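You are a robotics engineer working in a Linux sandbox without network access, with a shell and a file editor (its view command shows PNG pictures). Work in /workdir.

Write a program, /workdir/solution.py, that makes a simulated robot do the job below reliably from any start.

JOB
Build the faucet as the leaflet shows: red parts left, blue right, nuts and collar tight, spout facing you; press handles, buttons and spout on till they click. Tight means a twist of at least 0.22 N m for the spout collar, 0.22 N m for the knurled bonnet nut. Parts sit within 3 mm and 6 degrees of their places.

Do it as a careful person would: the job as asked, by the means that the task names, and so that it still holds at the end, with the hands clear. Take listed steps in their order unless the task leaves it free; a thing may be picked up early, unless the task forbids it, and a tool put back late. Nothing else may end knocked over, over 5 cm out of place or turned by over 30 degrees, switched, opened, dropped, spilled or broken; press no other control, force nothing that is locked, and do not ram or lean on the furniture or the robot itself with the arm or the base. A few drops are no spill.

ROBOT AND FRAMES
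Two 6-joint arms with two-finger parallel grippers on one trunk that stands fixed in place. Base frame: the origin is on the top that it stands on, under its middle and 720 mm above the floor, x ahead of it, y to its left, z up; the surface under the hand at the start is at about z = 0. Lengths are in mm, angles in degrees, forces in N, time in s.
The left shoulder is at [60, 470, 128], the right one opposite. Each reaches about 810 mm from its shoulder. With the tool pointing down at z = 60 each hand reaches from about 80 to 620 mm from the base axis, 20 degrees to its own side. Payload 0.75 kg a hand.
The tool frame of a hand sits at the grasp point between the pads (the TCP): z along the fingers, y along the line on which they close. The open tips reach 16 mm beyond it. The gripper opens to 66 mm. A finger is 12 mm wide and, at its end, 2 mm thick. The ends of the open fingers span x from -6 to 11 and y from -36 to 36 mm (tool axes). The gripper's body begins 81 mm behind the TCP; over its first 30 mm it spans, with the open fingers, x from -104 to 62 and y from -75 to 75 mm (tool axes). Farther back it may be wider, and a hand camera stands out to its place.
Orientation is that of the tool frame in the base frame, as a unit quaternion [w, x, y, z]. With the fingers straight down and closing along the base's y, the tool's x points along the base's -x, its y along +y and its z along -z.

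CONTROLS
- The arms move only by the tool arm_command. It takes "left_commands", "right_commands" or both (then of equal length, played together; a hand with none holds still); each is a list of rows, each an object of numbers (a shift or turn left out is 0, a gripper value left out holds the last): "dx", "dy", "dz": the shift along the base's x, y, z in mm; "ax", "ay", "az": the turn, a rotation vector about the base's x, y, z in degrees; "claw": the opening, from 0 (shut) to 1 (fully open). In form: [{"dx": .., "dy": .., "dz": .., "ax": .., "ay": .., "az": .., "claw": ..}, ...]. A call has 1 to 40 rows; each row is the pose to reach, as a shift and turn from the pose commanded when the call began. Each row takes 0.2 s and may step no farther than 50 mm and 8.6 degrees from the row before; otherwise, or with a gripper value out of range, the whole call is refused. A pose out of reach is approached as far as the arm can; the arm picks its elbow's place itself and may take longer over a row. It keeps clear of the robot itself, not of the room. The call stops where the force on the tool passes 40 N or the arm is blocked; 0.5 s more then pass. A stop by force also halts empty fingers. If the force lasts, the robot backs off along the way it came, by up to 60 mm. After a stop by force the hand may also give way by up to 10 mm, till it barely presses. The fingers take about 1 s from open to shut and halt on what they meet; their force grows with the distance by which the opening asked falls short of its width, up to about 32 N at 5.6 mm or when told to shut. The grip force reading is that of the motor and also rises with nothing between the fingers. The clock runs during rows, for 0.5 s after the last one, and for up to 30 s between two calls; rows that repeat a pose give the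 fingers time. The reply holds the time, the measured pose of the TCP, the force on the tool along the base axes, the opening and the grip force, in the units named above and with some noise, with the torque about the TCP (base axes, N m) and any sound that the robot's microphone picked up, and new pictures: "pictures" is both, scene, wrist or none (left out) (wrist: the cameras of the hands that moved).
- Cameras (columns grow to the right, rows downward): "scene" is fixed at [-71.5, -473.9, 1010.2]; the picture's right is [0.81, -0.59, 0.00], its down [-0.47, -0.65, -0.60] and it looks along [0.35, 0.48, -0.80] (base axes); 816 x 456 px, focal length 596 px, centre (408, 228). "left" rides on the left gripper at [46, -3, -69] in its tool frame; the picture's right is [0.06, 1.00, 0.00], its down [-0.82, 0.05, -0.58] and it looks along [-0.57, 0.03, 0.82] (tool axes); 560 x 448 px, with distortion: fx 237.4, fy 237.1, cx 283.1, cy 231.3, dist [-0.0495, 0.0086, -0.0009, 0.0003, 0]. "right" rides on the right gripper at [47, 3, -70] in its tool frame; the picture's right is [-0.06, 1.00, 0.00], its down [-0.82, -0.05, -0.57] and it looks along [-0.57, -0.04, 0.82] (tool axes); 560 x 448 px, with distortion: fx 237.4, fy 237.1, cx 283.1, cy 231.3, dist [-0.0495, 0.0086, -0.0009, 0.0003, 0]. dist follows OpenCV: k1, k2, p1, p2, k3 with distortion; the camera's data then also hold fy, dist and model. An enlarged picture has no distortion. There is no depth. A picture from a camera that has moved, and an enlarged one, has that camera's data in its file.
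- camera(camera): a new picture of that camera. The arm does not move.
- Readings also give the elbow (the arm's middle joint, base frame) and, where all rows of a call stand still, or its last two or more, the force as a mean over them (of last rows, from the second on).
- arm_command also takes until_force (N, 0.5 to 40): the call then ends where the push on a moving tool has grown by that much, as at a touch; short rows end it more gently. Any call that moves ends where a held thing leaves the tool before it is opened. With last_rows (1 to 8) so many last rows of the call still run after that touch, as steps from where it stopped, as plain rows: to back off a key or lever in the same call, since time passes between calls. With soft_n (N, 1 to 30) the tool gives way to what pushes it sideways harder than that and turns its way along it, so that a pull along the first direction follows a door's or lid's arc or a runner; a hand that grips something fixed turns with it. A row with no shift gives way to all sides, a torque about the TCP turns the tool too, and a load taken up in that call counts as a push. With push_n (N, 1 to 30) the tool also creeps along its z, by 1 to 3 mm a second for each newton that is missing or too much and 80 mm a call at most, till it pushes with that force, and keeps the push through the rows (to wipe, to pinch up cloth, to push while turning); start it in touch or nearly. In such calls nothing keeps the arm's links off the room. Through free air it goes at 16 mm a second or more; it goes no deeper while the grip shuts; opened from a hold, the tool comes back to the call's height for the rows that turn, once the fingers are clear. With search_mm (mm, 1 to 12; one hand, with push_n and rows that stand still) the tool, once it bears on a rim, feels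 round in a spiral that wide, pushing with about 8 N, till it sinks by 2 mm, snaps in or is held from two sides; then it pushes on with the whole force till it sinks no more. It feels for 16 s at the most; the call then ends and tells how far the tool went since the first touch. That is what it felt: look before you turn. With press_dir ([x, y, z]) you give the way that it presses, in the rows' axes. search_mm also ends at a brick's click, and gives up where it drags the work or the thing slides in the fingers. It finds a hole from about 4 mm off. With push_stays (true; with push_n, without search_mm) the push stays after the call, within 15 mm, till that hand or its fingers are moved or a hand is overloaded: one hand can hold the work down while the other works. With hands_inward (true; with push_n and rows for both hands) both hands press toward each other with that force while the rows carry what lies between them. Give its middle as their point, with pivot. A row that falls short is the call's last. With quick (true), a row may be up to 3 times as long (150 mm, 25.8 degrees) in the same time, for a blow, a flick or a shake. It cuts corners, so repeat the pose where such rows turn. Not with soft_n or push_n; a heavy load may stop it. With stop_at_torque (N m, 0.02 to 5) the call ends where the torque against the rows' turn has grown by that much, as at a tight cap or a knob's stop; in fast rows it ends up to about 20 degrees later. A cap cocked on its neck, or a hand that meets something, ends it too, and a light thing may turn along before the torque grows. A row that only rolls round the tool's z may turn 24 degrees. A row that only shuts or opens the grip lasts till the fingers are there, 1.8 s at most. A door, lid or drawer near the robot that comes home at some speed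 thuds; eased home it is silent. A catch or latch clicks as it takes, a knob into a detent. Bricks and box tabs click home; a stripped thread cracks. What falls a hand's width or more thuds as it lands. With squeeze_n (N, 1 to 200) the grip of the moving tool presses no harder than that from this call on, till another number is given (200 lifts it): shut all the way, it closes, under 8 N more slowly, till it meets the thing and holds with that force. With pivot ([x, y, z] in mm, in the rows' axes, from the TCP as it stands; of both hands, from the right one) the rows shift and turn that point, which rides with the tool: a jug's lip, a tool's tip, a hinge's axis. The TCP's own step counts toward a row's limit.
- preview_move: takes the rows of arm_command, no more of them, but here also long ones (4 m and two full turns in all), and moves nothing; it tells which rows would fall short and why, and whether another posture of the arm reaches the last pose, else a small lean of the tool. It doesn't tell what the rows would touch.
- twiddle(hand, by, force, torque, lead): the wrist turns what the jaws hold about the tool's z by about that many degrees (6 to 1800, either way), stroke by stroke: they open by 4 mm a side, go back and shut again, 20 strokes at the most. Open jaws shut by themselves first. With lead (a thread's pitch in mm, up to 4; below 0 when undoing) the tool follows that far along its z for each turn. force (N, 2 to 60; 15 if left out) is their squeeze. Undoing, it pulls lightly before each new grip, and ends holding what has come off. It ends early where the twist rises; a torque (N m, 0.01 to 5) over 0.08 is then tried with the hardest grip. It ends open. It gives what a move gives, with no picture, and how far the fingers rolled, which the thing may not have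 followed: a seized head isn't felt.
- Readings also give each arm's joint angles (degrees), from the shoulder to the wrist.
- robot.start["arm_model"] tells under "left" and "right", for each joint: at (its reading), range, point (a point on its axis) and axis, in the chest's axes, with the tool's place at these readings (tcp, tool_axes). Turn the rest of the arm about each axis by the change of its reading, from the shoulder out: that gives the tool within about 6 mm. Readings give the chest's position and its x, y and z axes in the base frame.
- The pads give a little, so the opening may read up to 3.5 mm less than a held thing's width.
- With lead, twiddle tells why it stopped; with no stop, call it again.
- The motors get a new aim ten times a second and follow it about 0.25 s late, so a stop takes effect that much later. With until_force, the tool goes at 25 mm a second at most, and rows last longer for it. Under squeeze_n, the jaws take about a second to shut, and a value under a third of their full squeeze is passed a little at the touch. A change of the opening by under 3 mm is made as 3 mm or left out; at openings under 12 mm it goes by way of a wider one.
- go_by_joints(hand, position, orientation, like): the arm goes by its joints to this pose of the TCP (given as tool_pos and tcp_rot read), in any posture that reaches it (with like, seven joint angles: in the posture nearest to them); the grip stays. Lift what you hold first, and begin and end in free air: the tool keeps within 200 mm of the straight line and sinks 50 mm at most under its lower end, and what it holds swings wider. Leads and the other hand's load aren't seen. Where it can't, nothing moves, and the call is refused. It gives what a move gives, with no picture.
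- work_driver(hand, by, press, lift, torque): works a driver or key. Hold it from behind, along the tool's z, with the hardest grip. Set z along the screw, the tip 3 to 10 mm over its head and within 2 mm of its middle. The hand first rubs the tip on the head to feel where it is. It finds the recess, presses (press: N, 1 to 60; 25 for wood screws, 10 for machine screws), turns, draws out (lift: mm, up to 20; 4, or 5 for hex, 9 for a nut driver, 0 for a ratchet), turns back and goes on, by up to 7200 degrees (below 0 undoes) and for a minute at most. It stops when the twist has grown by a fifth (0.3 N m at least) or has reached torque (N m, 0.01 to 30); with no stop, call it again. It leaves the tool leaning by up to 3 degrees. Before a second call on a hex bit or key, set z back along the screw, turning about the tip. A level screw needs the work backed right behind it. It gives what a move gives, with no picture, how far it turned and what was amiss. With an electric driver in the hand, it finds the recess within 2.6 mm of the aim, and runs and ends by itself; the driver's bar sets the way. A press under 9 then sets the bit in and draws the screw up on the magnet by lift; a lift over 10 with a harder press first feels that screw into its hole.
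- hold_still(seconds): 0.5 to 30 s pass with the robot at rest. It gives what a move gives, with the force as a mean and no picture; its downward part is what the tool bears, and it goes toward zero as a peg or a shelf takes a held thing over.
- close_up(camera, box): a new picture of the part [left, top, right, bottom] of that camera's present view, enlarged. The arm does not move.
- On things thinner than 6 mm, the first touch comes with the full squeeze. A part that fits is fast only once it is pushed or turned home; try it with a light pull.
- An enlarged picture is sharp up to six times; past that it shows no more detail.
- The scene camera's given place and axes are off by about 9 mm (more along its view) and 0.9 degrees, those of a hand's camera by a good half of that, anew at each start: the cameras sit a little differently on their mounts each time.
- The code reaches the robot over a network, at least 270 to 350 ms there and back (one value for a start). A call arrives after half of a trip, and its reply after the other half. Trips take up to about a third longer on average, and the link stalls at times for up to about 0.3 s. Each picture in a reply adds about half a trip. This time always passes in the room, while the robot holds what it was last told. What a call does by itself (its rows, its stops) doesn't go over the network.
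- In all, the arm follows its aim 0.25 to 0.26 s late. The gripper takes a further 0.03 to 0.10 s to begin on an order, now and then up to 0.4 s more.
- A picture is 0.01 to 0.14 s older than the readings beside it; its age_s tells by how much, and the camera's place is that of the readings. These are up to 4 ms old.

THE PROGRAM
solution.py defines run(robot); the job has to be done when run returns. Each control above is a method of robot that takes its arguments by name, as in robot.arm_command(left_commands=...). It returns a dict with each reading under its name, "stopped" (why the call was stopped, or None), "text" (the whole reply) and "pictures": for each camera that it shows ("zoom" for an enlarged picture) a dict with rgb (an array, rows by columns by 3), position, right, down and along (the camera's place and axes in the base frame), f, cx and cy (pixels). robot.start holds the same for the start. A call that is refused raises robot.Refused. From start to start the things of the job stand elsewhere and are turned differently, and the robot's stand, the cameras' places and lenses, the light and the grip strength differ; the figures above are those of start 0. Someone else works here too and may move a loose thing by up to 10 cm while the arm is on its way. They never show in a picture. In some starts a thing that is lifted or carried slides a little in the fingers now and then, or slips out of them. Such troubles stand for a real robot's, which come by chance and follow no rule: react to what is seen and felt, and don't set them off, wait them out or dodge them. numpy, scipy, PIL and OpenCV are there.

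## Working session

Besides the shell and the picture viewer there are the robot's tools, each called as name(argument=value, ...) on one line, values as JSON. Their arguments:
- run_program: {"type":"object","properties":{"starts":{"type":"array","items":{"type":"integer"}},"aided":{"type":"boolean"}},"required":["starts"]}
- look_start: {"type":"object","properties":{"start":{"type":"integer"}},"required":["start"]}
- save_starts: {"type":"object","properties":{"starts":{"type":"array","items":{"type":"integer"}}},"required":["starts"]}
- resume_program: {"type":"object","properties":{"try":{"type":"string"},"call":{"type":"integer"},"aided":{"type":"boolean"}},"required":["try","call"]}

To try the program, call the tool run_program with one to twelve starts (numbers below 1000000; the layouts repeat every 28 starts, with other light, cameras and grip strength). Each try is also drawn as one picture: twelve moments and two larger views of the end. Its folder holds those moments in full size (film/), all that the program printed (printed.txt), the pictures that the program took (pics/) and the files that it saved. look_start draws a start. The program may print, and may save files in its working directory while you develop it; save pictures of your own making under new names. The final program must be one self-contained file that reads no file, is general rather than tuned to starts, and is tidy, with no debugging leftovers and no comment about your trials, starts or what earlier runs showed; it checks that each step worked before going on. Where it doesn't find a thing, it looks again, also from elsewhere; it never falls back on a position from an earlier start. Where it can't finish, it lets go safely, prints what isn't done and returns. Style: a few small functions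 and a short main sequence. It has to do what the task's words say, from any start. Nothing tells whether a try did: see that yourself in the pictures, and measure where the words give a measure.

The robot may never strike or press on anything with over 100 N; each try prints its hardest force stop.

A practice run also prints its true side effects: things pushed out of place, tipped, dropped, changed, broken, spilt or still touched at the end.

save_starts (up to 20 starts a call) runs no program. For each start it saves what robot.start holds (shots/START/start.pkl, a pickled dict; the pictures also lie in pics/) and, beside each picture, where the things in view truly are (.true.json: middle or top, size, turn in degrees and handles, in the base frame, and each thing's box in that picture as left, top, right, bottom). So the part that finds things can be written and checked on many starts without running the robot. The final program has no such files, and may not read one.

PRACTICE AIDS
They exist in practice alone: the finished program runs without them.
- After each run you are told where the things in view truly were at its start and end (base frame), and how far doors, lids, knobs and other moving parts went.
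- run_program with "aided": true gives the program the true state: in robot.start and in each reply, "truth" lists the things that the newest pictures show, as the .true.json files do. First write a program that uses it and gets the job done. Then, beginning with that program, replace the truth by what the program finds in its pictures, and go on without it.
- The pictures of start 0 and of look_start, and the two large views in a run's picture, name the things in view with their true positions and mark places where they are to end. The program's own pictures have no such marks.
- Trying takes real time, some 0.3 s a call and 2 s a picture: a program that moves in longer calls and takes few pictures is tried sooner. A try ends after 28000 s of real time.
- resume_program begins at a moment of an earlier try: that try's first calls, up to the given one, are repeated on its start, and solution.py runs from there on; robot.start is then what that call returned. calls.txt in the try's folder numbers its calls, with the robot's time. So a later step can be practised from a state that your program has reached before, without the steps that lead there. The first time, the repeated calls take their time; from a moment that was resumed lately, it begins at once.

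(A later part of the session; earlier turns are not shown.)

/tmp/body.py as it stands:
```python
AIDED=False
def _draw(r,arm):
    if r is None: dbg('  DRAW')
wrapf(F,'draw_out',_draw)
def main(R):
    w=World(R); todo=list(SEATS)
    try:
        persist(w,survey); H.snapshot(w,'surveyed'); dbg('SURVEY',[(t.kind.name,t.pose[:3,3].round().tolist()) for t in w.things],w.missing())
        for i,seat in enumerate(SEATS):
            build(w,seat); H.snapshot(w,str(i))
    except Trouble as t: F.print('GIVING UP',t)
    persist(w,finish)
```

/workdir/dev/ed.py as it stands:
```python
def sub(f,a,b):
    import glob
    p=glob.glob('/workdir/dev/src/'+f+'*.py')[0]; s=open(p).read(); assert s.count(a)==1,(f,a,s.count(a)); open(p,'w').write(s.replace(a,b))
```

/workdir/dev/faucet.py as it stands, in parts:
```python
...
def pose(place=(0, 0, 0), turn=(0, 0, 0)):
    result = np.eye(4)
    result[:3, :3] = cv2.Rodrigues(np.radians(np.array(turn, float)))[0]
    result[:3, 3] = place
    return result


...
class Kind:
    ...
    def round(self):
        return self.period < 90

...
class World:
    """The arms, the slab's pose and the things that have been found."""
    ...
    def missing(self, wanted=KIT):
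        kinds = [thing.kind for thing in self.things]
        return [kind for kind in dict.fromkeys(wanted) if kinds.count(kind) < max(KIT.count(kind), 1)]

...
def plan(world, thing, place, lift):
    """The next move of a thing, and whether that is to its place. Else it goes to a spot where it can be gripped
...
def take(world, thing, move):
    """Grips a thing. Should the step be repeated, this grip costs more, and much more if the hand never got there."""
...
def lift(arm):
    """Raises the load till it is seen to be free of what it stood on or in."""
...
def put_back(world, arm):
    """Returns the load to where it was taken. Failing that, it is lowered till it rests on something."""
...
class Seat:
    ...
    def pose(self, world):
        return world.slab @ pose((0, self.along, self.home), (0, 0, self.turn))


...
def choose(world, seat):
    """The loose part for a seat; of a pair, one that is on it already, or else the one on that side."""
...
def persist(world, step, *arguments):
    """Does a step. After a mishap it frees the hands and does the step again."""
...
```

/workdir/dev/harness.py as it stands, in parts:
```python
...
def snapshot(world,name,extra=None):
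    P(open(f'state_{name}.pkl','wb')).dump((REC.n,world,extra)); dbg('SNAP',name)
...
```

```bash
cd /workdir; cat > /tmp/ed3.py <<'E'
import sys; sys.path.insert(0,'dev')
from ed import sub
sub('h','''    hits = (gaps < 2.6).sum()
''','')
sub('h','''.sum() + 4 * hits + np.exp((128 - berth) / 5)''','''.sum() + np.exp((128 - berth) / 5)''')
E
python3 /tmp/ed3.py; dev/py /tmp/q2.py | head -16; grep -a SNAP runs/051_start175/dbg.txt; grep -n "def restore" -A22 dev/harness.py; grep -n "def snapshot" -A12 dev/harness.py; cat dev/run_head.py
```

```text
red button in block frame [136.08  29.51  -0.17] block [ 323.89 -215.5 ] -0.19974694094299106
  18.3 right site 11.4 lean 12 open 32 closing 165 | finger-block 0.4 hand-block 40.0 finger-spout 21.5 hand-spout 22.2 j [ 37.  40.  68.  -3.  82. -37.]
  21.2 right site 18.4 lean 12 open 44 closing 165 | finger-block 0.4 hand-block 40.0 finger-spout 21.2 hand-spout 22.2 j [ 37.  40.  68.  -3.  82. -37.]
  26.9 right site 14.9 lean 24 open 32 closing 165 | finger-block 0.5 hand-block 40.0 finger-spout 26.5 hand-spout 26.2 j [ 40.  49.  53.  -9.  98. -36.]
  30.3 right site 22.3 lean 24 open 44 closing -180 | finger-block 0.1 hand-block 40.0 finger-spout 16.1 hand-spout 32.8 j [ 42.  45.  61. -13.  91. -47.]
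  34.1 right site 22.1 lean 24 open 32 closing 0 | finger-block 0.2 hand-block 40.0 finger-spout 15.6 hand-spout 18.9 j [ 41.  44.  62. -13.  90. 132.]
  37.7 right site 29.7 lean 24 open 44 closing 0 | finger-block 0.2 hand-block 40.0 finger-spout 13.9 hand-spout 18.9 j [ 41.  44.  62. -13.  90. 132.]
  41.9 right site 24.4 lean 34 open 32 closing -165 | finger-block 0.3 hand-block 40.0 finger-spout 14.0 hand-spout 35.4 j [ 46.  46.  63. -24.  91. -56.]
  42.0 right site 24.5 lean 34 open 32 closing 15 | finger-block 0.4 hand-block 40.0 finger-spout 11.7 hand-spout 26.5 j [ 46.  45.  64. -24.  90. 124.]
red button in block frame [164.51  40.28   0.  ] block [ 317. -218.] 2.0000000000000027
  15.7 right site 15.7 lean 0 open 44 closing 163 | finger-block 11.9 hand-block 40.0 finger-spout 28.2 hand-spout 15.1 j [ 36.  39.  70.   0.  71. -37.]
  19.2 right site 5.7 lean 34 open 44 closing 28 | finger-block 0.6 hand-block 40.0 finger-spout 21.6 hand-spout 14.3 j [ 47.  46.  63. -32.  84. 116.]
  19.3 right site 5.8 lean 34 open 44 closing -152 | finger-block 1.0 hand-block 40.0 finger-spout 22.3 hand-spout 22.1 j [ 48.  47.  62. -32.  85. -63.]
  19.7 right site 15.7 lean 0 open 32 closing 163 | finger-block 16.9 hand-block 40.0 finger-spout 29.1 hand-spout 15.1 j [ 36.  39.  70.   0.  71. -37.]
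  20.0 right site 12.0 lean 24 open 44 closing -152 | finger-block 1.8 hand-block 40.0 finger-spout 20.0 hand-spout 9.9 j [ 45.  43.  66. -23.  79. -67.]
red button in block frame [136.  28.   0.] block [ 320. -210.] 0.0
[88 279s] SNAP surveyed
[120 335s] SNAP 0
[207 556s] SNAP 1
[261 666s] SNAP 2
[293 724s] SNAP 3
[386 958s] SNAP 4
[484 1203s] SNAP 5
[519 1270s] SNAP 6
[558 1339s] SNAP 7
[613 1467s] SNAP 8
[647 1538s] SNAP 9
[799 1864s] SNAP 10
[824 1912s] SNAP 11
[914 2102s] SNAP 12
51:def restore(run,name,robot):
52-    import faucet as F, glob
53-    n,world,extra=load(glob.glob('/workdir/runs/%03d_start%s'%(int(str(run).split(':')[0]),(str(run)+':*').split(':')[1]))[0]+f'/state_{name}.pkl',F.Link(robot)); REC.n=n
54-    for a in world.arms: a.slack=getattr(a,"slack",np.zeros(6)); a.load=getattr(a,"load",None)
55-    return world,extra
56-def finish():
57-    pickle.dump(REC.log,open('log.pkl','wb')); pickle.dump(VIEWS,open('views.pkl','wb'))
49:def snapshot(world,name,extra=None):
50-    P(open(f'state_{name}.pkl','wb')).dump((REC.n,world,extra)); dbg('SNAP',name)
51-def restore(run,name,robot):
52-    import faucet as F, glob
53-    n,world,extra=load(glob.glob('/workdir/runs/%03d_start%s'%(int(str(run).split(':')[0]),(str(run)+':*').split(':')[1]))[0]+f'/state_{name}.pkl',F.Link(robot)); REC.n=n
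54-    for a in world.arms: a.slack=getattr(a,"slack",np.zeros(6)); a.load=getattr(a,"load",None)
55-    return world,extra
56-def finish():
57-    pickle.dump(REC.log,open('log.pkl','wb')); pickle.dump(VIEWS,open('views.pkl','wb'))
import sys; sys.path.insert(0,'/workdir/dev')
import harness as H, faucet as F, numpy as np, traceback, time, stub
from harness import dbg
from faucet import *
def first(w,kind): return [t for t in w.things if t.kind is kind and not t.fitted][0]
def rel(w,T): return difference(inv(w.slab)@T,pose())
def st(arm): return f"open {arm.opening():.1f} gf {float(arm.reading('grasp_force')):.1f} F {arm.reading('force')} M {arm.reading('moment')}"
def say(r): return r['text'].split('left_tool_pos')[0].replace('\n',' | ')[:400]
def run(robot):
    R=H.attach(F,robot); t0=time.time()
    try: main(R)
    except Exception: dbg(traceback.format_exc())
    dbg('real',time.time()-t0); H.finish()
```

```bash
cd /workdir; dev/lg 051_start168 'PLAN red button' 'PLAN|settle|STOP|stop|TOOK|Trying|SNAP|press|LOWER|load|heard|slide' 75; echo; dev/lg 051_start166 'PLAN red button' 'PLAN|settle|STOP|stop|TOOK|Trying|SNAP|slide' 16
```

```text
[627] PLAN red button [ 217.05 -366.55 0.03] right False cost 11.9 lean 12 [120. -60. 0.] tilts 0>0 10.9s
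[633] settle 3 [-0.14 -1.25 -0.49 -0.21 0.26 -0.18]
[635] slide [ 0.65 -0.19 -6.62] miss [ 0.26 0.31 -0.21 -0.07 -0.29 -0.29] F [2.3 2.8 2. ]
[636] slide [ 0.48 -1.05 -4.68] miss [-0.52 0.16 0.57 0.34 -0.33 0.29] F [-0.1 1.6 4.5]
[637] TOOK red button open 19.4 gf 32.8 F [2.3 3.7 2.5] [ 47. -18. 152. -16. 48. -77.]
[638] slide [ 0. 0. 28.] miss [ 0.91 1.78 1.81 0.65 -0.22 0. ] F [ 0. 0. -6.6]
[639] load red button change [ 0.06 1.28 0.59 -0.25 -0.11 -0.05] vs nominal [-0.56 -0. -0.1 -0.3 -0.12 0.23] open 19.4 gf 32.9 F [ 0. 0. -6.6]
[641] load red button change [-0.09 0.01 0.09 -0. -0.22 0. ] vs nominal [-0.65 0.01 -0.01 -0.3 -0.34 0.23] open 19.4 gf 32.8 F [0.4 1.6 3.5]
[644] settle 3 [-1.02 -0.16 -0.44 -0.22 0.13 0.32]
[645] press 2 2s went [ 0.79 0.3 -2.31 -0.07 0.02 0.05] open 19.4 gf 33.0 F [1.1 3.9 8.3]
[646] press 1 1s went [-0. 0. 0.1 0.1 -0.02 0. ] open 19.4 gf 33.2 F [-0.4 2.6 3.6]
[648] slide [1.46 0.93 7.81] miss [-0.55 0.81 1.7 0.26 -0.03 -0.32] F [-0.2 0.6 -5.9]
[649] slide [2.19 0.24 7.09] miss [ 0.44 0.11 0.1 0.12 0.06 -0.27] F [-1.2 0.9 -7. ]
[650] slide [ 3.21 2.22 19.42] miss [-1.47 -0.42 0.28 -0.24 0.05 0.46] F [-0.6 1. -6.5]
[650] PLAN red button [119.72 -60.02 0. ] left True cost 1.1 lean 0 [280.63 163.12 123. ] tilts 0>0 1.3s
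[658] settle 3 [-1.23 -0.17 0.73 -0.24 0.07 0.14]
[660] slide [ 1.18 0.77 -8.73] miss [-1.87 0.08 0.36 -0.09 0.23 -0.11] F [-0.1 -1.9 4.3]
[661] slide [ 1.85 -0.11 -5.36] miss [ 1.02 2.05 -3.41 0.73 0.04 -0.08] F [-2.2 10. 1.8]
[662] TOOK red button open 19.4 gf 32.3 F [-0.2 4.8 1. ] [-83. 43. 64. -2. 72. -23.]
[663] slide [ 0. 0. 28.] miss [ 0.15 -2.38 2.96 -0.2 -0.03 0. ] F [ 1. -3. -6.1]
[664] load red button change [ 0.2 2.83 -0.14 0.07 0.42 0. ] vs nominal [-0.49 -0.06 -4.54 0.55 0.15 -0.26] open 19.4 gf 32.6 F [ 1. -3. -6.1]
[666] load red button change [-0.08 -0.01 0.04 0.12 -0.21 -0. ] vs nominal [-0.57 -0.07 -4.51 0.67 -0.06 -0.26] open 19.4 gf 33.1 F [ 7.1 -9.4 1.9]
[669] settle 3 [-0.34 -0.64 0.05 0.26 0.08 0.15]
[669] LOWER from [-0.38 -0.55 8.07 0.26 0.08 0.15] [-54. 5. 97. -1. 76. -9.]
[670] slide [ 0.34 0.64 -5.99] miss [-0.02 -0.55 0.72 -0.15 0.15 -0.39] F [ 1.1 -1.3 5.8]
[671] slide [ 0.02 0.55 -3.79] miss [ 0.05 -0.06 -0.33 -0.35 -0.1 0.07] F [ 1.4 -2.1 5.7]
[671] LOWER to [ 0.08 -0.19 -1.35 -0.35 -0.1 0.07] 
[672] press 12 2s went [ 0.08 -0.01 -0.16 -0.41 -0.29 -0.11] open 19.4 gf 32.7 F [ 0.2 0.6 15.6]
[673] press 20 2s went [ 0.28 -0.42 -0.08 -0.57 -0.41 -0.11] open 19.4 gf 33.2 F [-0.8 0.8 23.9]
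[674] press 28 2s went [-0.01 -0.01 -0.04 -0.33 -0.23 -0. ] open 19.4 gf 32.2 F [-2.8 3.8 29.5]
[675] press 1 1s went [-0.46 0.74 0.24 1.06 0.76 0.21] open 19.4 gf 33.2 F [-2.7 4.8 0.2]
[677] slide [-0.1 0.01 8. ] miss [-0.24 0.4 2.31 0.08 0.06 0.22] F [ 1. -1.2 -5.4]
[678] slide [ 0.13 -0.39 6.69] miss [-0.07 -0.51 -0.08 0.14 -0.02 0.21] F [ 0.8 -1.3 -5.9]
[679] slide [-0.18 0.53 20.08] miss [-0.54 0.17 -0.34 -0.24 -0.18 -0.14] F [ 1.1 -1.7 -6.1]
[680] PRINT Trying again: the red button did not click.
[680] PLAN red button [280.63 163.12 126. ] left True cost 1.0 lean 0 [280.63 163.12 123. ] tilts 0>0 0.6s
[686] settle 3 [ 0.72 -0.31 1.23 0.08 0.09 -0.08]
[688] slide [-0.27 -0.54 -8.06] miss [-0.28 0.83 0.71 -0.33 -0.11 -0.07] F [ 0.2 -1.3 4.7]
[689] slide [ 0.29 -0.82 -5.71] miss [-0.6 -0.17 -0.82 0.24 0.3 -0.06] F [-0.4 1.2 2.9]
[690] TOOK red button open 19.3 gf 33.2 F [ 0. -1. 4.3] [-54. 6. 98. -2. 75. 21.]
[691] slide [ 0. 0. 28.] miss [ 0.35 -0.7 0.53 -0.41 -0.29 0. ] F [ 1. -1.7 -5.5]
[692] load red button change [-0. -0.47 0.2 0.01 0.17 -0. ] vs nominal [-0.06 0.2 -1.18 -0.25 -0.24 0.14] open 19.3 gf 32.9 F [ 1. -1.7 -5.5]
[694] load red button change [-0. -0.02 0.05 -0.01 0.04 -0. ] vs nominal [-0.06 0.19 -1.13 -0.26 -0.2 0.14] open 19.3 gf 33.4 F [ 2.5 -4.8 -1.1]
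[697] settle 3 [-0.22 -1.17 -0.38 0.12 0.09 -0.22]
[697] LOWER from [-0.25 -1.12 7.63 0.12 0.09 -0.22] [-55. 5. 97. -2. 77. 80.]
[698] slide [ 0.22 1.17 -6. ] miss [-0.29 -0.27 -1.63 -0.1 0.05 -0.1 ] F [ 3. -3.4 4.2]
[698] LOWER to [-0.31 -0.32 -0.01 -0.1 0.05 -0.1 ] 
[699] press 12 2s went [ 0.53 -0.02 -2.91 -0.76 -0.3 0.05] open 19.3 gf 32.5 F [ 0.3 -0.9 14. ] {'heard': 'snap'}
[700] press 1 1s went [0. 0. 0.01 0.08 0.06 0. ] open 19.3 gf 33.3 F [-2.4 1.6 0. ]
[702] slide [ 0.06 -0.05 8. ] miss [ 0.79 -0.96 2.44 -0.41 -0.29 -0. ] F [-0.7 -0.9 -5.2]
[703] slide [-0.72 0.9 6.56] miss [-0.44 -0.88 0.26 -0.17 0.24 0.05] F [ 0. -0.4 -5.8]
[704] slide [ 0.59 0.76 19.74] miss [-0.09 -0.37 -0.91 0.02 0.14 -0. ] F [ 1.2 -1.2 -6. ]
[704] SNAP 10
[704] PLAN blue button [ 452.25 -241.6 0. ] right True cost 1.1 lean 0 [282.65 -36.87 123. ] tilts 0>0 1.5s
[711] settle 3 [0.13 0.51 0.81 0.34 0.05 0.05]
[713] slide [-0.71 -0.3 -8.88] miss [ 0.42 -1.61 -1.14 -0.25 0.05 -0.23] F [0.4 1.1 3.5]
[714] slide [-0.48 1.61 -3.86] miss [ 0.02 0.39 -0.07 0.11 0.14 0.28] F [2.1 1. 3.6]
[715] TOOK blue button open 19.3 gf 33.0 F [-0.4 -0.6 4.1] [ 29. 27. 90. 2. 63. -17.]
[716] slide [ 0. 0. 28.] miss [ 0.65 -0.22 1.77 0.06 -0.42 -0.17] F [ 0.5 0.3 -5.5]
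[717] load blue button change [0.13 0.77 0.51 0.01 0.09 0. ] vs nominal [ 0.17 -0.14 -0.28 0.39 0.02 0.19] open 19.3 gf 33.0 F [ 0.5 0.3 -5.5]
[719] load blue button change [-0.01 0.01 -0.06 0.02 0.02 0. ] vs nominal [ 0.16 -0.13 -0.34 0.41 0.04 0.19] open 19.3 gf 33.0 F [ -7.1 -12.9 -5.5]
[722] settle 3 [ 0.35 -0.61 -1.69 0.16 -0.29 0.18]
[722] LOWER from [ 0.49 -0.55 6.29 0.16 -0.29 0.18] [62. 26. 66. 1. 88. 15.]
[723] slide [-0.35 0.61 -6.02] miss [ 0.23 0.17 0.5 0.25 -0.11 -0.14] F [1.2 1.1 4.2]
[723] LOWER to [ 0.27 0.29 0.77 0.25 -0.11 -0.14] 
[724] press 12 2s went [ 0.49 -0. -3.27 0.71 -0.37 -0.11] open 19.4 gf 32.8 F [ 1. 1.8 14.3] {'heard': 'snap'}
[725] press 1 2s went [ 0.1 0. -0.01 -0.18 0.09 -0. ] open 19.4 gf 32.7 F [-4. -7.5 1. ]
[727] slide [-0.03 -0.15 8. ] miss [-1.24 -0.45 2.08 -0.35 0.41 0.01] F [ 1.8 2.4 -4.7]
[728] slide [1.21 0.28 6.92] miss [-0.11 0.45 -0.5 -0.18 0.09 0.01] F [ 2.1 4.1 -3.8]
[729] slide [ 0.04 -0.81 20.5 ] miss [-0.4 -0.05 -1.69 -0.09 0.05 0.03] F [ 0.2 2. -5.6]
[729] SNAP 11
[731] PLAN spout [ 349.17 -275.11 8.69] right True cost 6.6 lean 40 [281.64 63.13 61. ] tilts 2>0 0.8s
[737] settle 3 [ 0.07 -0.31 -1.67 -0.1 -0.24 -0.22]
[739] slide [-21.59 13.4 -29.7 ] miss [0.36 0.53 1.33 0.07 0.16 0.32] F [11.5 2. -0.4]
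[740] slide [-3.05 1.16 -5.19] miss [-0.68 -0.25 0.42 0. -0.13 -0.11] F [10.7 2.6 -0.8]

[751] PLAN red button [ 356.1 -316.11 0.08] right True cost 17.0 lean 24 [284.76 63.6 123. ] tilts 1>0 5.2s
[764] settle 9 [-0.18 -0.06 -1.43 -0.25 0.13 0.31]
[768] settle 3 [-0.24 0.35 0.1 0.02 0.1 0.07]
[770] slide [ 4.03 -1.33 -7.55] miss [ 0.98 2.36 2.48 -0.04 -0.32 0.15] F [-8.9 -2.8 7. ]
[771] slide [ 1.09 -2.31 -7.03] miss [ 2.05 2.6 7.02 0.83 -1.15 0.58] F [-9.4 0.3 27.1]
[771] PRINT Trying again: the hand does not get to the red button.
[773] slide [-3.47 -0.22 7.21] miss [-1.23 -4.26 -4.32 0.07 0.84 -1.1 ] F [ 6. 2.4 -4.4]
[774] slide [-2.67 4.01 12.43] miss [-1.3 -0.33 -0.7 -0.16 0.26 -0.25] F [ 1.1 0.3 -6.7]
[775] slide [-7.36 -0.22 18.71] miss [ 1.44 -0.01 0.99 0.23 -0.34 0.01] F [ 3.3 1.6 -6. ]
[775] PLAN red button [ 351.24 -314.77 -1.73] right True cost 17.3 lean 24 [284.76 63.6 123. ] tilts 1>0 4.0s
[778] PRINT Trying again: the red button is not where it was seen.
[781] PLAN red button [ 352.56 -315.7 12.02] right True cost 12.6 lean 24 [284.76 63.6 123. ] tilts 0>0 3.8s
[787] settle 3 [ 1.13 0.33 0.31 -0.14 0.13 0.05]
[789] slide [ 0.96 -1.84 -5.8 ] miss [ 0.09 -0.74 -0.97 -0.04 -0.09 0.08] F [1.7 1.8 2.8]
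[790] slide [ 1.58 -0.24 -3.64] miss [-0.02 -0.15 1.15 0.13 -0.12 0.09] F [0.1 1.3 3.6]
[791] TOOK red button open 19.2 gf 33.7 F [-1.1 -1. 4.4] [ 41. 3. 130. -32. 46. -85.]
```

```bash
cd /workdir; for d in runs/04[6-9]_* runs/05[01]_*; do grep -a -A4 "DRAW" $d/dbg.txt 2>/dev/null | grep -a -E "slide|DRAW|PRINT" | sed -E 's/.* F \[ *[-0-9.]+ +[-0-9.]+ +([-0-9.]+) *\].*/\1/; s/.*DRAW.*/|/; s/.*PRINT.*/P/' | tr '\n' ' '; echo " $d"; done | grep '|' | head -70
```

```text
| -3.2 -8.8 2. -7.9  runs/051_start164
| -0.6 -7.5 3.5 -7.6  runs/051_start165
| -1.9 -8.2 2.4 -7.8  runs/051_start166
| -4.5 -7.8 0.8 -6.9  runs/051_start167
| 0.7 -8.6 2.2 -7.9  runs/051_start168
| -4.7 -7.1 1. -7.3  runs/051_start169
| -1.5 -8.4 3. -8.2  runs/051_start170
| 0.3 -7.3 3.5 -8.4  runs/051_start171
| 1.1 -8.7 -2. 4. | -0.3 -9. -0.4 3.5 | -4. -8.9 2. -7.9  runs/051_start172
| -1.4 -8. 2. -9.1  runs/051_start173
| -0.3 -8. 2.1 -8.8  runs/051_start174
| -0.5 -8.6 2.4 -7.5  runs/051_start175
```

```bash
cd /workdir; cat > dev/body_btn.py <<'E'
AIDED=False
def main(R):
    w=World(R)
    persist(w,survey); H.snapshot(w,'surveyed'); dbg('SURVEY',[(t.kind.name,t.pose[:3,3].round().tolist()) for t in w.things],w.missing())
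    def step(w):
        t=choose(w,SEATS[10]); m,direct=plan(w,t,SEATS[10].pose(w),35); take(w,t,m); lift(m.arm); dbg('LIFTED',t.pose[:3,3]); put_back(w,m.arm)
    try: persist(w,step)
    except Trouble as t: F.print('GIVING UP',t)
    persist(w,finish)
E
cp dev/body_btn.py /tmp/body.py; dev/mk
```

```text
(no output)
```

run_program(starts=[175,173,7,35,63,91,6,34,145,166])

```text
start 175: the program ran to its end; ended at 318 s after 107 calls; force stops 0; side effects: none; picture: runs/052_start175/film.png
truly, at the start (base frame, mm): faucet deck plate middle [257.0, 357.0, 6.0], turned 11.0 degrees; red valve cartridge middle [283.0, -397.0, 33.0], turned 177.0 degrees; handle dome middle [422.0, 129.0, 16.0], turned 6.0 degrees; blue valve cartridge middle [229.0, -396.0, 33.0], turned 152.0 degrees; handle dome middle [216.0, 572.0, 16.0], turned -22.0 degrees; spout collar middle [484.0, 322.0, 14.0], turned 85.0 degrees; knurled bonnet nut middle [238.0, 498.0, 10.0], turned -48.0 degrees; cross handle middle [93.0, -260.0, 17.0], turned 36.0 degrees; red index button middle [456.0, -182.0, 9.0], turned 162.0 degrees; knurled bonnet nut middle [510.0, 384.0, 10.0], turned -83.0 degrees; cross handle middle [434.0, -58.0, 17.0], turned -64.0 degrees; blue index button middle [163.0, -360.0, 9.0], turned -95.0 degrees; gooseneck spout middle [405.0, -266.0, 120.0], turned 0.0 degrees; leaflet middle [624.0, 102.0, 133.0], turned -90.0 degrees; faucet parts block middle [320.0, -210.0, 20.0], turned -90.0 degrees
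truly, at the end (base frame, mm): faucet deck plate middle [257.0, 357.0, 6.0], turned 11.0 degrees; red valve cartridge middle [283.0, -397.0, 33.0], turned 177.0 degrees; handle dome middle [422.0, 129.0, 16.0], turned 6.0 degrees; blue valve cartridge middle [229.0, -396.0, 33.0], turned 152.0 degrees; handle dome middle [216.0, 572.0, 16.0], turned -22.0 degrees; spout collar middle [484.0, 322.0, 14.0], turned 85.0 degrees; knurled bonnet nut middle [238.0, 498.0, 10.0], turned -48.0 degrees; cross handle middle [93.0, -260.0, 17.0], turned 36.0 degrees; red index button middle [456.0, -184.0, 9.0], turned 162.0 degrees; knurled bonnet nut middle [510.0, 384.0, 10.0], turned -83.0 degrees; cross handle middle [434.0, -58.0, 17.0], turned -64.0 degrees; blue index button middle [163.0, -360.0, 9.0], turned -95.0 degrees; gooseneck spout middle [402.0, -266.0, 120.0], turned 1.0 degrees; faucet parts block middle [316.0, -211.0, 20.0], turned -89.0 degrees

start 173: the program ran to its end; ended at 309 s after 111 calls; force stops 0; side effects: none; picture: runs/052_start173/film.png
truly, at the start (base frame, mm): faucet deck plate middle [63.0, 209.0, 6.0], turned -112.0 degrees; red valve cartridge middle [218.0, -248.0, 33.0], turned 156.0 degrees; handle dome middle [358.0, 474.0, 16.0], turned 99.0 degrees; blue valve cartridge middle [426.0, -229.0, 33.0], turned 45.0 degrees; handle dome middle [392.0, 173.0, 16.0], turned -46.0 degrees; spout collar middle [453.0, 463.0, 14.0], turned 18.0 degrees; knurled bonnet nut middle [225.0, 470.0, 10.0], turned 80.0 degrees; cross handle middle [77.0, -91.0, 17.0], turned -119.0 degrees; red index button middle [305.0, -367.0, 9.0], turned -119.0 degrees; knurled bonnet nut middle [303.0, 605.0, 10.0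], turned -104.0 degrees; cross handle middle [391.0, -18.0, 17.0], turned 11.0 degrees; blue index button middle [350.0, 52.0, 9.0], turned -114.0 degrees; gooseneck spout middle [348.0, -235.0, 120.0], turned 2.0 degrees; leaflet middle [567.0, 133.0, 133.0], turned -90.0 degrees; faucet parts block middle [262.0, -181.0, 20.0], turned -88.0 degrees
truly, at the end (base frame, mm): faucet deck plate middle [63.0, 209.0, 6.0], turned -112.0 degrees; red valve cartridge middle [218.0, -248.0, 33.0], turned 156.0 degrees; handle dome middle [358.0, 474.0, 16.0], turned 99.0 degrees; blue valve cartridge middle [426.0, -229.0, 33.0], turned 45.0 degrees; handle dome middle [392.0, 173.0, 16.0], turned -46.0 degrees; spout collar middle [453.0, 463.0, 14.0], turned 18.0 degrees; knurled bonnet nut middle [225.0, 470.0, 10.0], turned 80.0 degrees; cross handle middle [77.0, -91.0, 17.0], turned -119.0 degrees; red index button middle [305.0, -367.0, 9.0], turned -119.0 degrees; knurled bonnet nut middle [303.0, 605.0, 10.0], turned -104.0 degrees; cross handle middle [391.0, -18.0, 17.0], turned 11.0 degrees; blue index button middle [350.0, 52.0, 9.0], turned -114.0 degrees; gooseneck spout middle [348.0, -235.0, 120.0], turned 2.0 degrees; faucet parts block middle [262.0, -181.0, 20.0], turned -88.0 degrees

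start 7: the program ran to its end; ended at 328 s after 114 calls; force stops 0; side effects: none; picture: runs/052_start7/film.png
truly, at the start (base frame, mm): faucet deck plate middle [257.0, 357.0, 6.0], turned 11.0 degrees; red valve cartridge middle [283.0, -397.0, 33.0], turned 177.0 degrees; handle dome middle [422.0, 129.0, 16.0], turned 6.0 degrees; blue valve cartridge middle [229.0, -396.0, 33.0], turned 152.0 degrees; handle dome middle [216.0, 572.0, 16.0], turned -22.0 degrees; spout collar middle [484.0, 322.0, 14.0], turned 85.0 degrees; knurled bonnet nut middle [238.0, 498.0, 10.0], turned -48.0 degrees; cross handle middle [93.0, -260.0, 17.0], turned 36.0 degrees; red index button middle [456.0, -182.0, 9.0], turned 162.0 degrees; knurled bonnet nut middle [510.0, 384.0, 10.0], turned -83.0 degrees; cross handle middle [434.0, -58.0, 17.0], turned -64.0 degrees; blue index button middle [163.0, -360.0, 9.0], turned -95.0 degrees; gooseneck spout middle [405.0, -266.0, 120.0], turned 0.0 degrees; leaflet middle [624.0, 102.0, 133.0], turned -90.0 degrees; faucet parts block middle [320.0, -210.0, 20.0], turned -90.0 degrees
truly, at the end (base frame, mm): faucet deck plate middle [257.0, 357.0, 6.0], turned 11.0 degrees; red valve cartridge middle [283.0, -397.0, 33.0], turned 177.0 degrees; handle dome middle [422.0, 129.0, 16.0], turned 6.0 degrees; blue valve cartridge middle [229.0, -396.0, 33.0], turned 152.0 degrees; handle dome middle [216.0, 572.0, 16.0], turned -22.0 degrees; spout collar middle [484.0, 322.0, 14.0], turned 85.0 degrees; knurled bonnet nut middle [238.0, 498.0, 10.0], turned -48.0 degrees; cross handle middle [93.0, -260.0, 17.0], turned 36.0 degrees; red index button middle [457.0, -182.0, 9.0], turned 157.0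 degrees; knurled bonnet nut middle [510.0, 384.0, 10.0], turned -83.0 degrees; cross handle middle [434.0, -58.0, 17.0], turned -64.0 degrees; blue index button middle [163.0, -360.0, 9.0], turned -95.0 degrees; gooseneck spout middle [403.0, -266.0, 120.0], turned 0.0 degrees; faucet parts block middle [317.0, -211.0, 20.0], turned -90.0 degrees

start 35: the program ran to its end; ended at 342 s after 117 calls; force stops 0; side effects: none; picture: runs/052_start35/film.png
truly, at the start (base frame, mm): faucet deck plate middle [257.0, 357.0, 6.0], turned 11.0 degrees; red valve cartridge middle [283.0, -397.0, 33.0], turned 177.0 degrees; handle dome middle [422.0, 129.0, 16.0], turned 6.0 degrees; blue valve cartridge middle [229.0, -396.0, 33.0], turned 152.0 degrees; handle dome middle [216.0, 572.0, 16.0], turned -22.0 degrees; spout collar middle [484.0, 322.0, 14.0], turned 85.0 degrees; knurled bonnet nut middle [238.0, 498.0, 10.0], turned -48.0 degrees; cross handle middle [93.0, -260.0, 17.0], turned 36.0 degrees; red index button middle [456.0, -182.0, 9.0], turned 162.0 degrees; knurled bonnet nut middle [510.0, 384.0, 10.0], turned -83.0 degrees; cross handle middle [434.0, -58.0, 17.0], turned -64.0 degrees; blue index button middle [163.0, -360.0, 9.0], turned -95.0 degrees; gooseneck spout middle [405.0, -266.0, 120.0], turned 0.0 degrees; faucet parts block middle [320.0, -210.0, 20.0], turned -90.0 degrees; leaflet middle [624.0, 102.0, 133.0], turned -90.0 degrees
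truly, at the end (base frame, mm): faucet deck plate middle [257.0, 357.0, 6.0], turned 11.0 degrees; red valve cartridge middle [283.0, -397.0, 33.0], turned 177.0 degrees; handle dome middle [422.0, 129.0, 16.0], turned 6.0 degrees; blue valve cartridge middle [229.0, -396.0, 33.0], turned 152.0 degrees; handle dome middle [216.0, 572.0, 16.0], turned -22.0 degrees; spout collar middle [484.0, 322.0, 14.0], turned 85.0 degrees; knurled bonnet nut middle [238.0, 498.0, 10.0], turned -48.0 degrees; cross handle middle [93.0, -260.0, 17.0], turned 36.0 degrees; red index button middle [456.0, -182.0, 9.0], turned 162.0 degrees; knurled bonnet nut middle [510.0, 384.0, 10.0], turned -83.0 degrees; cross handle middle [434.0, -58.0, 17.0], turned -64.0 degrees; blue index button middle [163.0, -360.0, 9.0], turned -95.0 degrees; gooseneck spout middle [402.0, -266.0, 120.0], turned 1.0 degrees; faucet parts block middle [316.0, -212.0, 20.0], turned -89.0 degrees

start 63: the program ran to its end; ended at 322 s after 113 calls; force stops 0; side effects: none; picture: runs/052_start63/film.png
truly, at the start (base frame, mm): faucet deck plate middle [257.0, 357.0, 6.0], turned 11.0 degrees; red valve cartridge middle [283.0, -397.0, 33.0], turned 177.0 degrees; handle dome middle [422.0, 129.0, 16.0], turned 6.0 degrees; blue valve cartridge middle [229.0, -396.0, 33.0], turned 152.0 degrees; handle dome middle [216.0, 572.0, 16.0], turned -22.0 degrees; spout collar middle [484.0, 322.0, 14.0], turned 85.0 degrees; knurled bonnet nut middle [238.0, 498.0, 10.0], turned -48.0 degrees; cross handle middle [93.0, -260.0, 17.0], turned 36.0 degrees; red index button middle [456.0, -182.0, 9.0], turned 162.0 degrees; knurled bonnet nut middle [510.0, 384.0, 10.0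], turned -83.0 degrees; cross handle middle [434.0, -58.0, 17.0], turned -64.0 degrees; blue index button middle [163.0, -360.0, 9.0], turned -95.0 degrees; gooseneck spout middle [405.0, -266.0, 120.0], turned 0.0 degrees; leaflet middle [624.0, 102.0, 133.0], turned -90.0 degrees; faucet parts block middle [320.0, -210.0, 20.0], turned -90.0 degrees
truly, at the end (base frame, mm): faucet deck plate middle [257.0, 357.0, 6.0], turned 11.0 degrees; red valve cartridge middle [283.0, -397.0, 33.0], turned 177.0 degrees; handle dome middle [422.0, 129.0, 16.0], turned 6.0 degrees; blue valve cartridge middle [229.0, -396.0, 33.0], turned 152.0 degrees; handle dome middle [216.0, 572.0, 16.0], turned -22.0 degrees; spout collar middle [484.0, 322.0, 14.0], turned 85.0 degrees; knurled bonnet nut middle [238.0, 498.0, 10.0], turned -48.0 degrees; cross handle middle [93.0, -260.0, 17.0], turned 36.0 degrees; red index button middle [456.0, -182.0, 9.0], turned 151.0 degrees; knurled bonnet nut middle [510.0, 384.0, 10.0], turned -83.0 degrees; cross handle middle [434.0, -58.0, 17.0], turned -64.0 degrees; blue index button middle [163.0, -360.0, 9.0], turned -95.0 degrees; gooseneck spout middle [402.0, -266.0, 120.0], turned 1.0 degrees; faucet parts block middle [316.0, -211.0, 20.0], turned -89.0 degrees

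start 91: the program ran to its end; ended at 337 s after 116 calls; force stops 0; side effects: none; picture: runs/052_start91/film.png
truly, at the start (base frame, mm): faucet deck plate middle [257.0, 357.0, 6.0], turned 11.0 degrees; red valve cartridge middle [283.0, -397.0, 33.0], turned 177.0 degrees; handle dome middle [422.0, 129.0, 16.0], turned 6.0 degrees; blue valve cartridge middle [229.0, -396.0, 33.0], turned 152.0 degrees; handle dome middle [216.0, 572.0, 16.0], turned -22.0 degrees; spout collar middle [484.0, 322.0, 14.0], turned 85.0 degrees; knurled bonnet nut middle [238.0, 498.0, 10.0], turned -48.0 degrees; cross handle middle [93.0, -260.0, 17.0], turned 36.0 degrees; red index button middle [456.0, -182.0, 9.0], turned 162.0 degrees; knurled bonnet nut middle [510.0, 384.0, 10.0], turned -83.0 degrees; cross handle middle [434.0, -58.0, 17.0], turned -64.0 degrees; blue index button middle [163.0, -360.0, 9.0], turned -95.0 degrees; gooseneck spout middle [405.0, -266.0, 120.0], turned 0.0 degrees; leaflet middle [624.0, 102.0, 133.0], turned -90.0 degrees; faucet parts block middle [320.0, -210.0, 20.0], turned -90.0 degrees
truly, at the end (base frame, mm): faucet deck plate middle [257.0, 357.0, 6.0], turned 11.0 degrees; red valve cartridge middle [283.0, -397.0, 33.0], turned 177.0 degrees; handle dome middle [422.0, 129.0, 16.0], turned 6.0 degrees; blue valve cartridge middle [229.0, -396.0, 33.0], turned 152.0 degrees; handle dome middle [216.0, 572.0, 16.0], turned -22.0 degrees; spout collar middle [484.0, 322.0, 14.0], turned 85.0 degrees; knurled bonnet nut middle [238.0, 498.0, 10.0], turned -48.0 degrees; cross handle middle [93.0, -260.0, 17.0], turned 36.0 degrees; red index button middle [457.0, -182.0, 9.0], turned 162.0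 degrees; knurled bonnet nut middle [510.0, 384.0, 10.0], turned -83.0 degrees; cross handle middle [434.0, -58.0, 17.0], turned -64.0 degrees; blue index button middle [163.0, -360.0, 9.0], turned -95.0 degrees; gooseneck spout middle [402.0, -266.0, 120.0], turned 0.0 degrees; faucet parts block middle [317.0, -211.0, 20.0], turned -89.0 degrees

start 6: the program ran to its end; ended at 300 s after 104 calls; force stops 0; side effects: none; picture: runs/052_start6/film.png
truly, at the start (base frame, mm): faucet deck plate middle [328.0, 343.0, 6.0], turned -1.0 degrees; red valve cartridge middle [152.0, -172.0, 33.0], turned -2.0 degrees; handle dome middle [450.0, 55.0, 16.0], turned 146.0 degrees; blue valve cartridge middle [286.0, -418.0, 33.0], turned 30.0 degrees; handle dome middle [161.0, 198.0, 16.0], turned -4.0 degrees; spout collar middle [558.0, 352.0, 14.0], turned 173.0 degrees; knurled bonnet nut middle [220.0, 464.0, 10.0], turned -15.0 degrees; cross handle middle [452.0, -66.0, 17.0], turned 103.0 degrees; red index button middle [480.0, -172.0, 9.0], turned 148.0 degrees; knurled bonnet nut middle [383.0, 451.0, 10.0], turned -64.0 degrees; cross handle middle [196.0, -357.0, 17.0], turned 5.0 degrees; gooseneck spout middle [405.0, -271.0, 120.0], turned 2.0 degrees; faucet parts block middle [317.0, -218.0, 20.0], turned -88.0 degrees
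truly, at the end (base frame, mm): faucet deck plate middle [328.0, 343.0, 6.0], turned -1.0 degrees; red valve cartridge middle [152.0, -172.0, 33.0], turned -2.0 degrees; handle dome middle [450.0, 55.0, 16.0], turned 146.0 degrees; blue valve cartridge middle [286.0, -418.0, 33.0], turned 30.0 degrees; handle dome middle [161.0, 198.0, 16.0], turned -4.0 degrees; spout collar middle [558.0, 352.0, 14.0], turned 173.0 degrees; knurled bonnet nut middle [220.0, 464.0, 10.0], turned -15.0 degrees; cross handle middle [452.0, -66.0, 17.0], turned 103.0 degrees; red index button middle [480.0, -172.0, 9.0], turned 148.0 degrees; knurled bonnet nut middle [383.0, 451.0, 10.0], turned -64.0 degrees; cross handle middle [196.0, -357.0, 17.0], turned 5.0 degrees; gooseneck spout middle [405.0, -271.0, 120.0], turned 2.0 degrees; faucet parts block middle [317.0, -218.0, 20.0], turned -88.0 degrees

start 34: the program ran to its end; ended at 349 s after 119 calls; force stops 0; side effects: none; picture: runs/052_start34/film.png
truly, at the start (base frame, mm): faucet deck plate middle [328.0, 343.0, 6.0], turned -1.0 degrees; red valve cartridge middle [152.0, -172.0, 33.0], turned -2.0 degrees; handle dome middle [450.0, 55.0, 16.0], turned 146.0 degrees; blue valve cartridge middle [286.0, -418.0, 33.0], turned 30.0 degrees; handle dome middle [161.0, 198.0, 16.0], turned -4.0 degrees; spout collar middle [558.0, 352.0, 14.0], turned 173.0 degrees; knurled bonnet nut middle [220.0, 464.0, 10.0], turned -15.0 degrees; cross handle middle [452.0, -66.0, 17.0], turned 103.0 degrees; red index button middle [480.0, -172.0, 9.0], turned 148.0 degrees; knurled bonnet nut middle [383.0, 451.0, 10.0], turned -64.0 degrees; cross handle middle [196.0, -357.0, 17.0], turned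 5.0 degrees; blue index button middle [159.0, -260.0, 9.0], turned -84.0 degrees; gooseneck spout middle [405.0, -271.0, 120.0], turned 2.0 degrees; leaflet middle [608.0, 72.0, 133.0], turned -92.0 degrees; faucet parts block middle [317.0, -218.0, 20.0], turned -88.0 degrees
truly, at the end (base frame, mm): faucet deck plate middle [328.0, 343.0, 6.0], turned -1.0 degrees; red valve cartridge middle [152.0, -172.0, 33.0], turned -2.0 degrees; handle dome middle [450.0, 55.0, 16.0], turned 146.0 degrees; blue valve cartridge middle [286.0, -418.0, 33.0], turned 30.0 degrees; handle dome middle [161.0, 198.0, 16.0], turned -4.0 degrees; spout collar middle [558.0, 352.0, 14.0], turned 173.0 degrees; knurled bonnet nut middle [220.0, 464.0, 10.0], turned -15.0 degrees; cross handle middle [452.0, -66.0, 17.0], turned 103.0 degrees; red index button middle [480.0, -173.0, 9.0], turned 148.0 degrees; knurled bonnet nut middle [383.0, 451.0, 10.0], turned -64.0 degrees; cross handle middle [196.0, -357.0, 17.0], turned 5.0 degrees; blue index button middle [159.0, -260.0, 9.0], turned -84.0 degrees; gooseneck spout middle [405.0, -271.0, 120.0], turned 2.0 degrees; faucet parts block middle [317.0, -218.0, 20.0], turned -88.0 degrees

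start 145: the program ran to its end; ended at 314 s after 108 calls; force stops 0; side effects: none; picture: runs/052_start145/film.png
truly, at the start (base frame, mm): faucet deck plate middle [63.0, 209.0, 6.0], turned -112.0 degrees; red valve cartridge middle [218.0, -248.0, 33.0], turned 156.0 degrees; handle dome middle [358.0, 474.0, 16.0], turned 99.0 degrees; blue valve cartridge middle [426.0, -229.0, 33.0], turned 45.0 degrees; handle dome middle [392.0, 173.0, 16.0], turned -46.0 degrees; spout collar middle [453.0, 463.0, 14.0], turned 18.0 degrees; knurled bonnet nut middle [225.0, 470.0, 10.0], turned 80.0 degrees; cross handle middle [77.0, -91.0, 17.0], turned -119.0 degrees; red index button middle [305.0, -367.0, 9.0], turned -119.0 degrees; knurled bonnet nut middle [303.0, 605.0, 10.0], turned -104.0 degrees; cross handle middle [391.0, -18.0, 17.0], turned 11.0 degrees; blue index button middle [350.0, 52.0, 9.0], turned -114.0 degrees; gooseneck spout middle [348.0, -235.0, 120.0], turned 2.0 degrees; faucet parts block middle [262.0, -181.0, 20.0], turned -88.0 degrees; leaflet middle [567.0, 133.0, 133.0], turned -90.0 degrees
truly, at the end (base frame, mm): faucet deck plate middle [63.0, 209.0, 6.0], turned -112.0 degrees; red valve cartridge middle [218.0, -248.0, 33.0], turned 156.0 degrees; handle dome middle [358.0, 474.0, 16.0], turned 99.0 degrees; blue valve cartridge middle [426.0, -229.0, 33.0], turned 45.0 degrees; handle dome middle [392.0, 173.0, 16.0], turned -46.0 degrees; spout collar middle [453.0, 463.0, 14.0], turned 18.0 degrees; knurled bonnet nut middle [225.0, 470.0, 10.0], turned 80.0 degrees; cross handle middle [77.0, -91.0, 17.0], turned -119.0 degrees; red index button middle [305.0, -366.0, 9.0], turned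 -119.0 degrees; knurled bonnet nut middle [303.0, 605.0, 10.0], turned -104.0 degrees; cross handle middle [391.0, -18.0, 17.0], turned 11.0 degrees; blue index button middle [350.0, 52.0, 9.0], turned -114.0 degrees; gooseneck spout middle [348.0, -235.0, 120.0], turned 2.0 degrees; faucet parts block middle [262.0, -181.0, 20.0], turned -88.0 degrees

start 166: the program ran to its end; ended at 343 s after 116 calls; force stops 0; side effects: none; picture: runs/052_start166/film.png
truly, at the start (base frame, mm): faucet deck plate middle [426.0, 179.0, 6.0], turned 90.0 degrees; red valve cartridge middle [199.0, -115.0, 33.0], turned 85.0 degrees; handle dome middle [176.0, 216.0, 16.0], turned 121.0 degrees; blue valve cartridge middle [454.0, -236.0, 33.0], turned 128.0 degrees; handle dome middle [268.0, 239.0, 16.0], turned -41.0 degrees; spout collar middle [540.0, 248.0, 14.0], turned 11.0 degrees; knurled bonnet nut middle [337.0, 378.0, 10.0], turned 114.0 degrees; cross handle middle [248.0, -490.0, 17.0], turned 135.0 degrees; red index button middle [349.0, -319.0, 21.0], turned 105.0 degrees; knurled bonnet nut middle [340.0, 471.0, 10.0], turned -28.0 degrees; cross handle middle [78.0, -126.0, 17.0], turned -51.0 degrees; blue index button middle [321.0, -491.0, 9.0], turned -163.0 degrees; gooseneck spout middle [404.0, -414.0, 120.0], turned -4.0 degrees; leaflet middle [613.0, -40.0, 133.0], turned -90.0 degrees; faucet parts block middle [323.0, -352.0, 20.0], turned -94.0 degrees
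truly, at the end (base frame, mm): faucet deck plate middle [426.0, 179.0, 6.0], turned 90.0 degrees; red valve cartridge middle [199.0, -115.0, 33.0], turned 85.0 degrees; handle dome middle [176.0, 216.0, 16.0], turned 121.0 degrees; blue valve cartridge middle [454.0, -236.0, 33.0], turned 128.0 degrees; handle dome middle [268.0, 239.0, 16.0], turned -41.0 degrees; spout collar middle [540.0, 248.0, 14.0], turned 11.0 degrees; knurled bonnet nut middle [337.0, 378.0, 10.0], turned 114.0 degrees; cross handle middle [248.0, -490.0, 17.0], turned 135.0 degrees; red index button middle [351.0, -318.0, 21.0], turned 116.0 degrees; knurled bonnet nut middle [340.0, 471.0, 10.0], turned -28.0 degrees; cross handle middle [78.0, -126.0, 17.0], turned -51.0 degrees; blue index button middle [321.0, -491.0, 9.0], turned -163.0 degrees; gooseneck spout middle [404.0, -414.0, 120.0], turned -4.0 degrees; faucet parts block middle [323.0, -352.0, 20.0], turned -94.0 degrees
```

```bash
cd /workdir; for d in runs/052_*; do echo "== $d"; grep -a -E "PLAN|PRINT|STOP|LIFTED|SURVEY" $d/dbg.txt | sed -E 's/SURVEY \[.*\)\] /SURVEY missing /' | cut -c1-170; grep -a -c SCAN $d/dbg.txt; grep -a "IDENT" $d/dbg.txt | grep -a pale | cut -c1-150; done
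```

```text
== runs/052_start145
[80 256s] SURVEY missing []
[80 256s] PLAN red button [ 301.53 -366.74    0.05] right False cost 9.3 lean 0 [120.  40.   0.] tilts 0>0 15.9s
[93 288s] LIFTED [ 302.78 -364.96   31.49]
8
[25 91s]   IDENT v 11 pale [ 273.2  -193.99] -> ('block', 0, array([ 278., -193.,   -1.])) lock0:0.57/44 3.7s
[54 211s]   IDENT v 25 pale [ 258.94 -185.93] -> ('block', 0, array([ 260., -182.,    1.])) lock0:0.63/53 4.1s
== runs/052_start166
[85 289s] SURVEY missing []
[85 289s] PLAN red button [ 350.1  -316.68   12.  ] right True cost 9.6 lean 24 [283.4   62.68 123.  ] tilts 0>0 4.9s
[98 318s] LIFTED [ 350.53 -314.23   42.85]
9
[26 90s]   IDENT v 11 pale [ 268.66 -348.13] -> ('block', 0, array([ 326., -353.,    4.])) lock0:0.70/66 1.8s
[55 209s]   IDENT v 25 pale [ 263.9  -345.05] -> ('block', 0, array([ 326., -349.,    3.])) lock0:0.71/58 4.2s
== runs/052_start173
[83 254s] SURVEY missing []
[83 254s] PLAN red button [ 302.57 -365.11    0.05] right False cost 9.1 lean 0 [120.  40.   0.] tilts 1>0 21.0s
[96 286s] LIFTED [ 304.31 -364.28   30.72]
8
[27 90s]   IDENT v 11 pale [ 273.52 -183.67] -> ('block', 0, array([ 276., -181.,    6.])) lock0:0.50/33 3.3s
[56 207s]   IDENT v 25 pale [ 257.26 -184.72] -> ('block', 0, array([ 260., -181.,    5.])) lock0:0.61/47 4.4s
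== runs/052_start175
[78 254s] SURVEY missing []
[78 254s] PLAN red button [ 460.25 -189.25    0.05] right False cost 27.7 lean 12 [180.   0.   0.] tilts 0>0 25.9s
[92 294s] LIFTED [ 458.18 -186.19   25.31]
7
[26 92s]   IDENT v 11 pale [ 238.55 -210.39] -> ('block', 0, array([ 301., -211.,    1.])) lock0:0.61/50 3.6s
[55 212s]   IDENT v 25 pale [ 262.39 -214.47] -> ('block', 0, array([ 323., -215.,    3.])) lock0:0.69/65 4.3s
== runs/052_start34
[89 292s] SURVEY missing []
[89 292s] PLAN red button [ 488.51 -169.53    0.  ] right False cost 9.7 lean 0 [180.   0.   0.] tilts 0>0 14.1s
[101 321s] LIFTED [ 490.74 -167.91   36.62]
10
[26 92s]   IDENT v 11 pale [ 323.75 -220.97] -> ('block', 0, array([ 325., -221.,    4.])) lock0:0.67/60 3.4s
[55 217s]   IDENT v 25 pale [ 325.32 -219.84] -> ('block', 0, array([ 326., -220.,    3.])) lock0:0.68/62 4.3s
== runs/052_start35
[90 286s] SURVEY missing []
[90 286s] PLAN red button [ 460.26 -189.21    0.06] right False cost 23.7 lean 12 [180.   0.   0.] tilts 1>0 20.7s
[102 315s] LIFTED [ 458.34 -186.61   28.4 ]
11
[27 93s]   IDENT v 11 pale [ 260.14 -217.78] -> ('block', 0, array([ 322., -217.,    1.])) lock0:0.68/62 3.6s
[56 212s]   IDENT v 25 pale [ 262.06 -216.4 ] -> ('block', 0, array([ 322., -217.,    2.])) lock0:0.63/54 3.9s
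== runs/052_start6
[77 248s] SURVEY missing []
[77 248s] PLAN red button [ 492.45 -167.55    0.05] right False cost 11.0 lean 0 [180.   0.   0.] tilts 1>0 17.3s
[89 278s] LIFTED [ 491.06 -169.23   32.57]
5
[28 96s]   IDENT v 11 pale [ 308.04 -230.45] -> ('block', 0, array([ 310., -232.,    8.])) lock0:0.64/55 5.7s
[57 216s]   IDENT v 25 pale [ 326.33 -219.86] -> ('block', 0, array([ 327., -220.,    4.])) lock0:0.67/60 3.2s
== runs/052_start63
[84 262s] SURVEY missing []
[84 262s] PLAN red button [ 459.28 -189.8     0.06] right False cost 26.6 lean 12 [180.   0.   0.] tilts 1>0 21.4s
[98 299s] LIFTED [ 458.48 -186.22   31.98]
9
[26 88s]   IDENT v 11 pale [ 232.17 -199.92] -> ('block', 0, array([ 294., -202.,    3.])) lock0:0.57/43 3.5s
[56 208s]   IDENT v 25 pale [ 260.43 -215.82] -> ('block', 0, array([ 322., -216.,    2.])) lock0:0.63/54 4.1s
== runs/052_start7
[85 269s] SURVEY missing []
[85 269s] PLAN red button [ 460.97 -189.65    0.06] right False cost 27.0 lean 12 [180.   0.   0.] tilts 1>0 24.4s
[99 306s] LIFTED [ 460.05 -185.17   27.89]
9
[26 90s]   IDENT v 11 pale [ 234.27 -208.05] -> ('block', 0, array([ 299., -209.,    1.])) lock0:0.57/44 4.4s
[55 208s]   IDENT v 25 pale [ 261.46 -216.13] -> ('block', 0, array([ 323., -215.,    2.])) lock0:0.66/58 1.1s
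== runs/052_start91
[78 260s] SURVEY missing []
[78 260s] PLAN red button [ 460.26 -189.49    0.  ] right False cost 27.1 lean 12 [180.   0.   0.] tilts 0>0 24.3s
[95 304s] LIFTED [ 455.88 -185.3    23.27]
7
[25 90s]   IDENT v 11 pale [ 242.5  -212.24] -> ('block', 0, array([ 304., -214.,    1.])) lock0:0.54/40 4.7s
[54 210s]   IDENT v 25 pale [ 262.09 -215.9 ] -> ('block', 0, array([ 323., -216.,    3.])) lock0:0.68/62 4.5s
```

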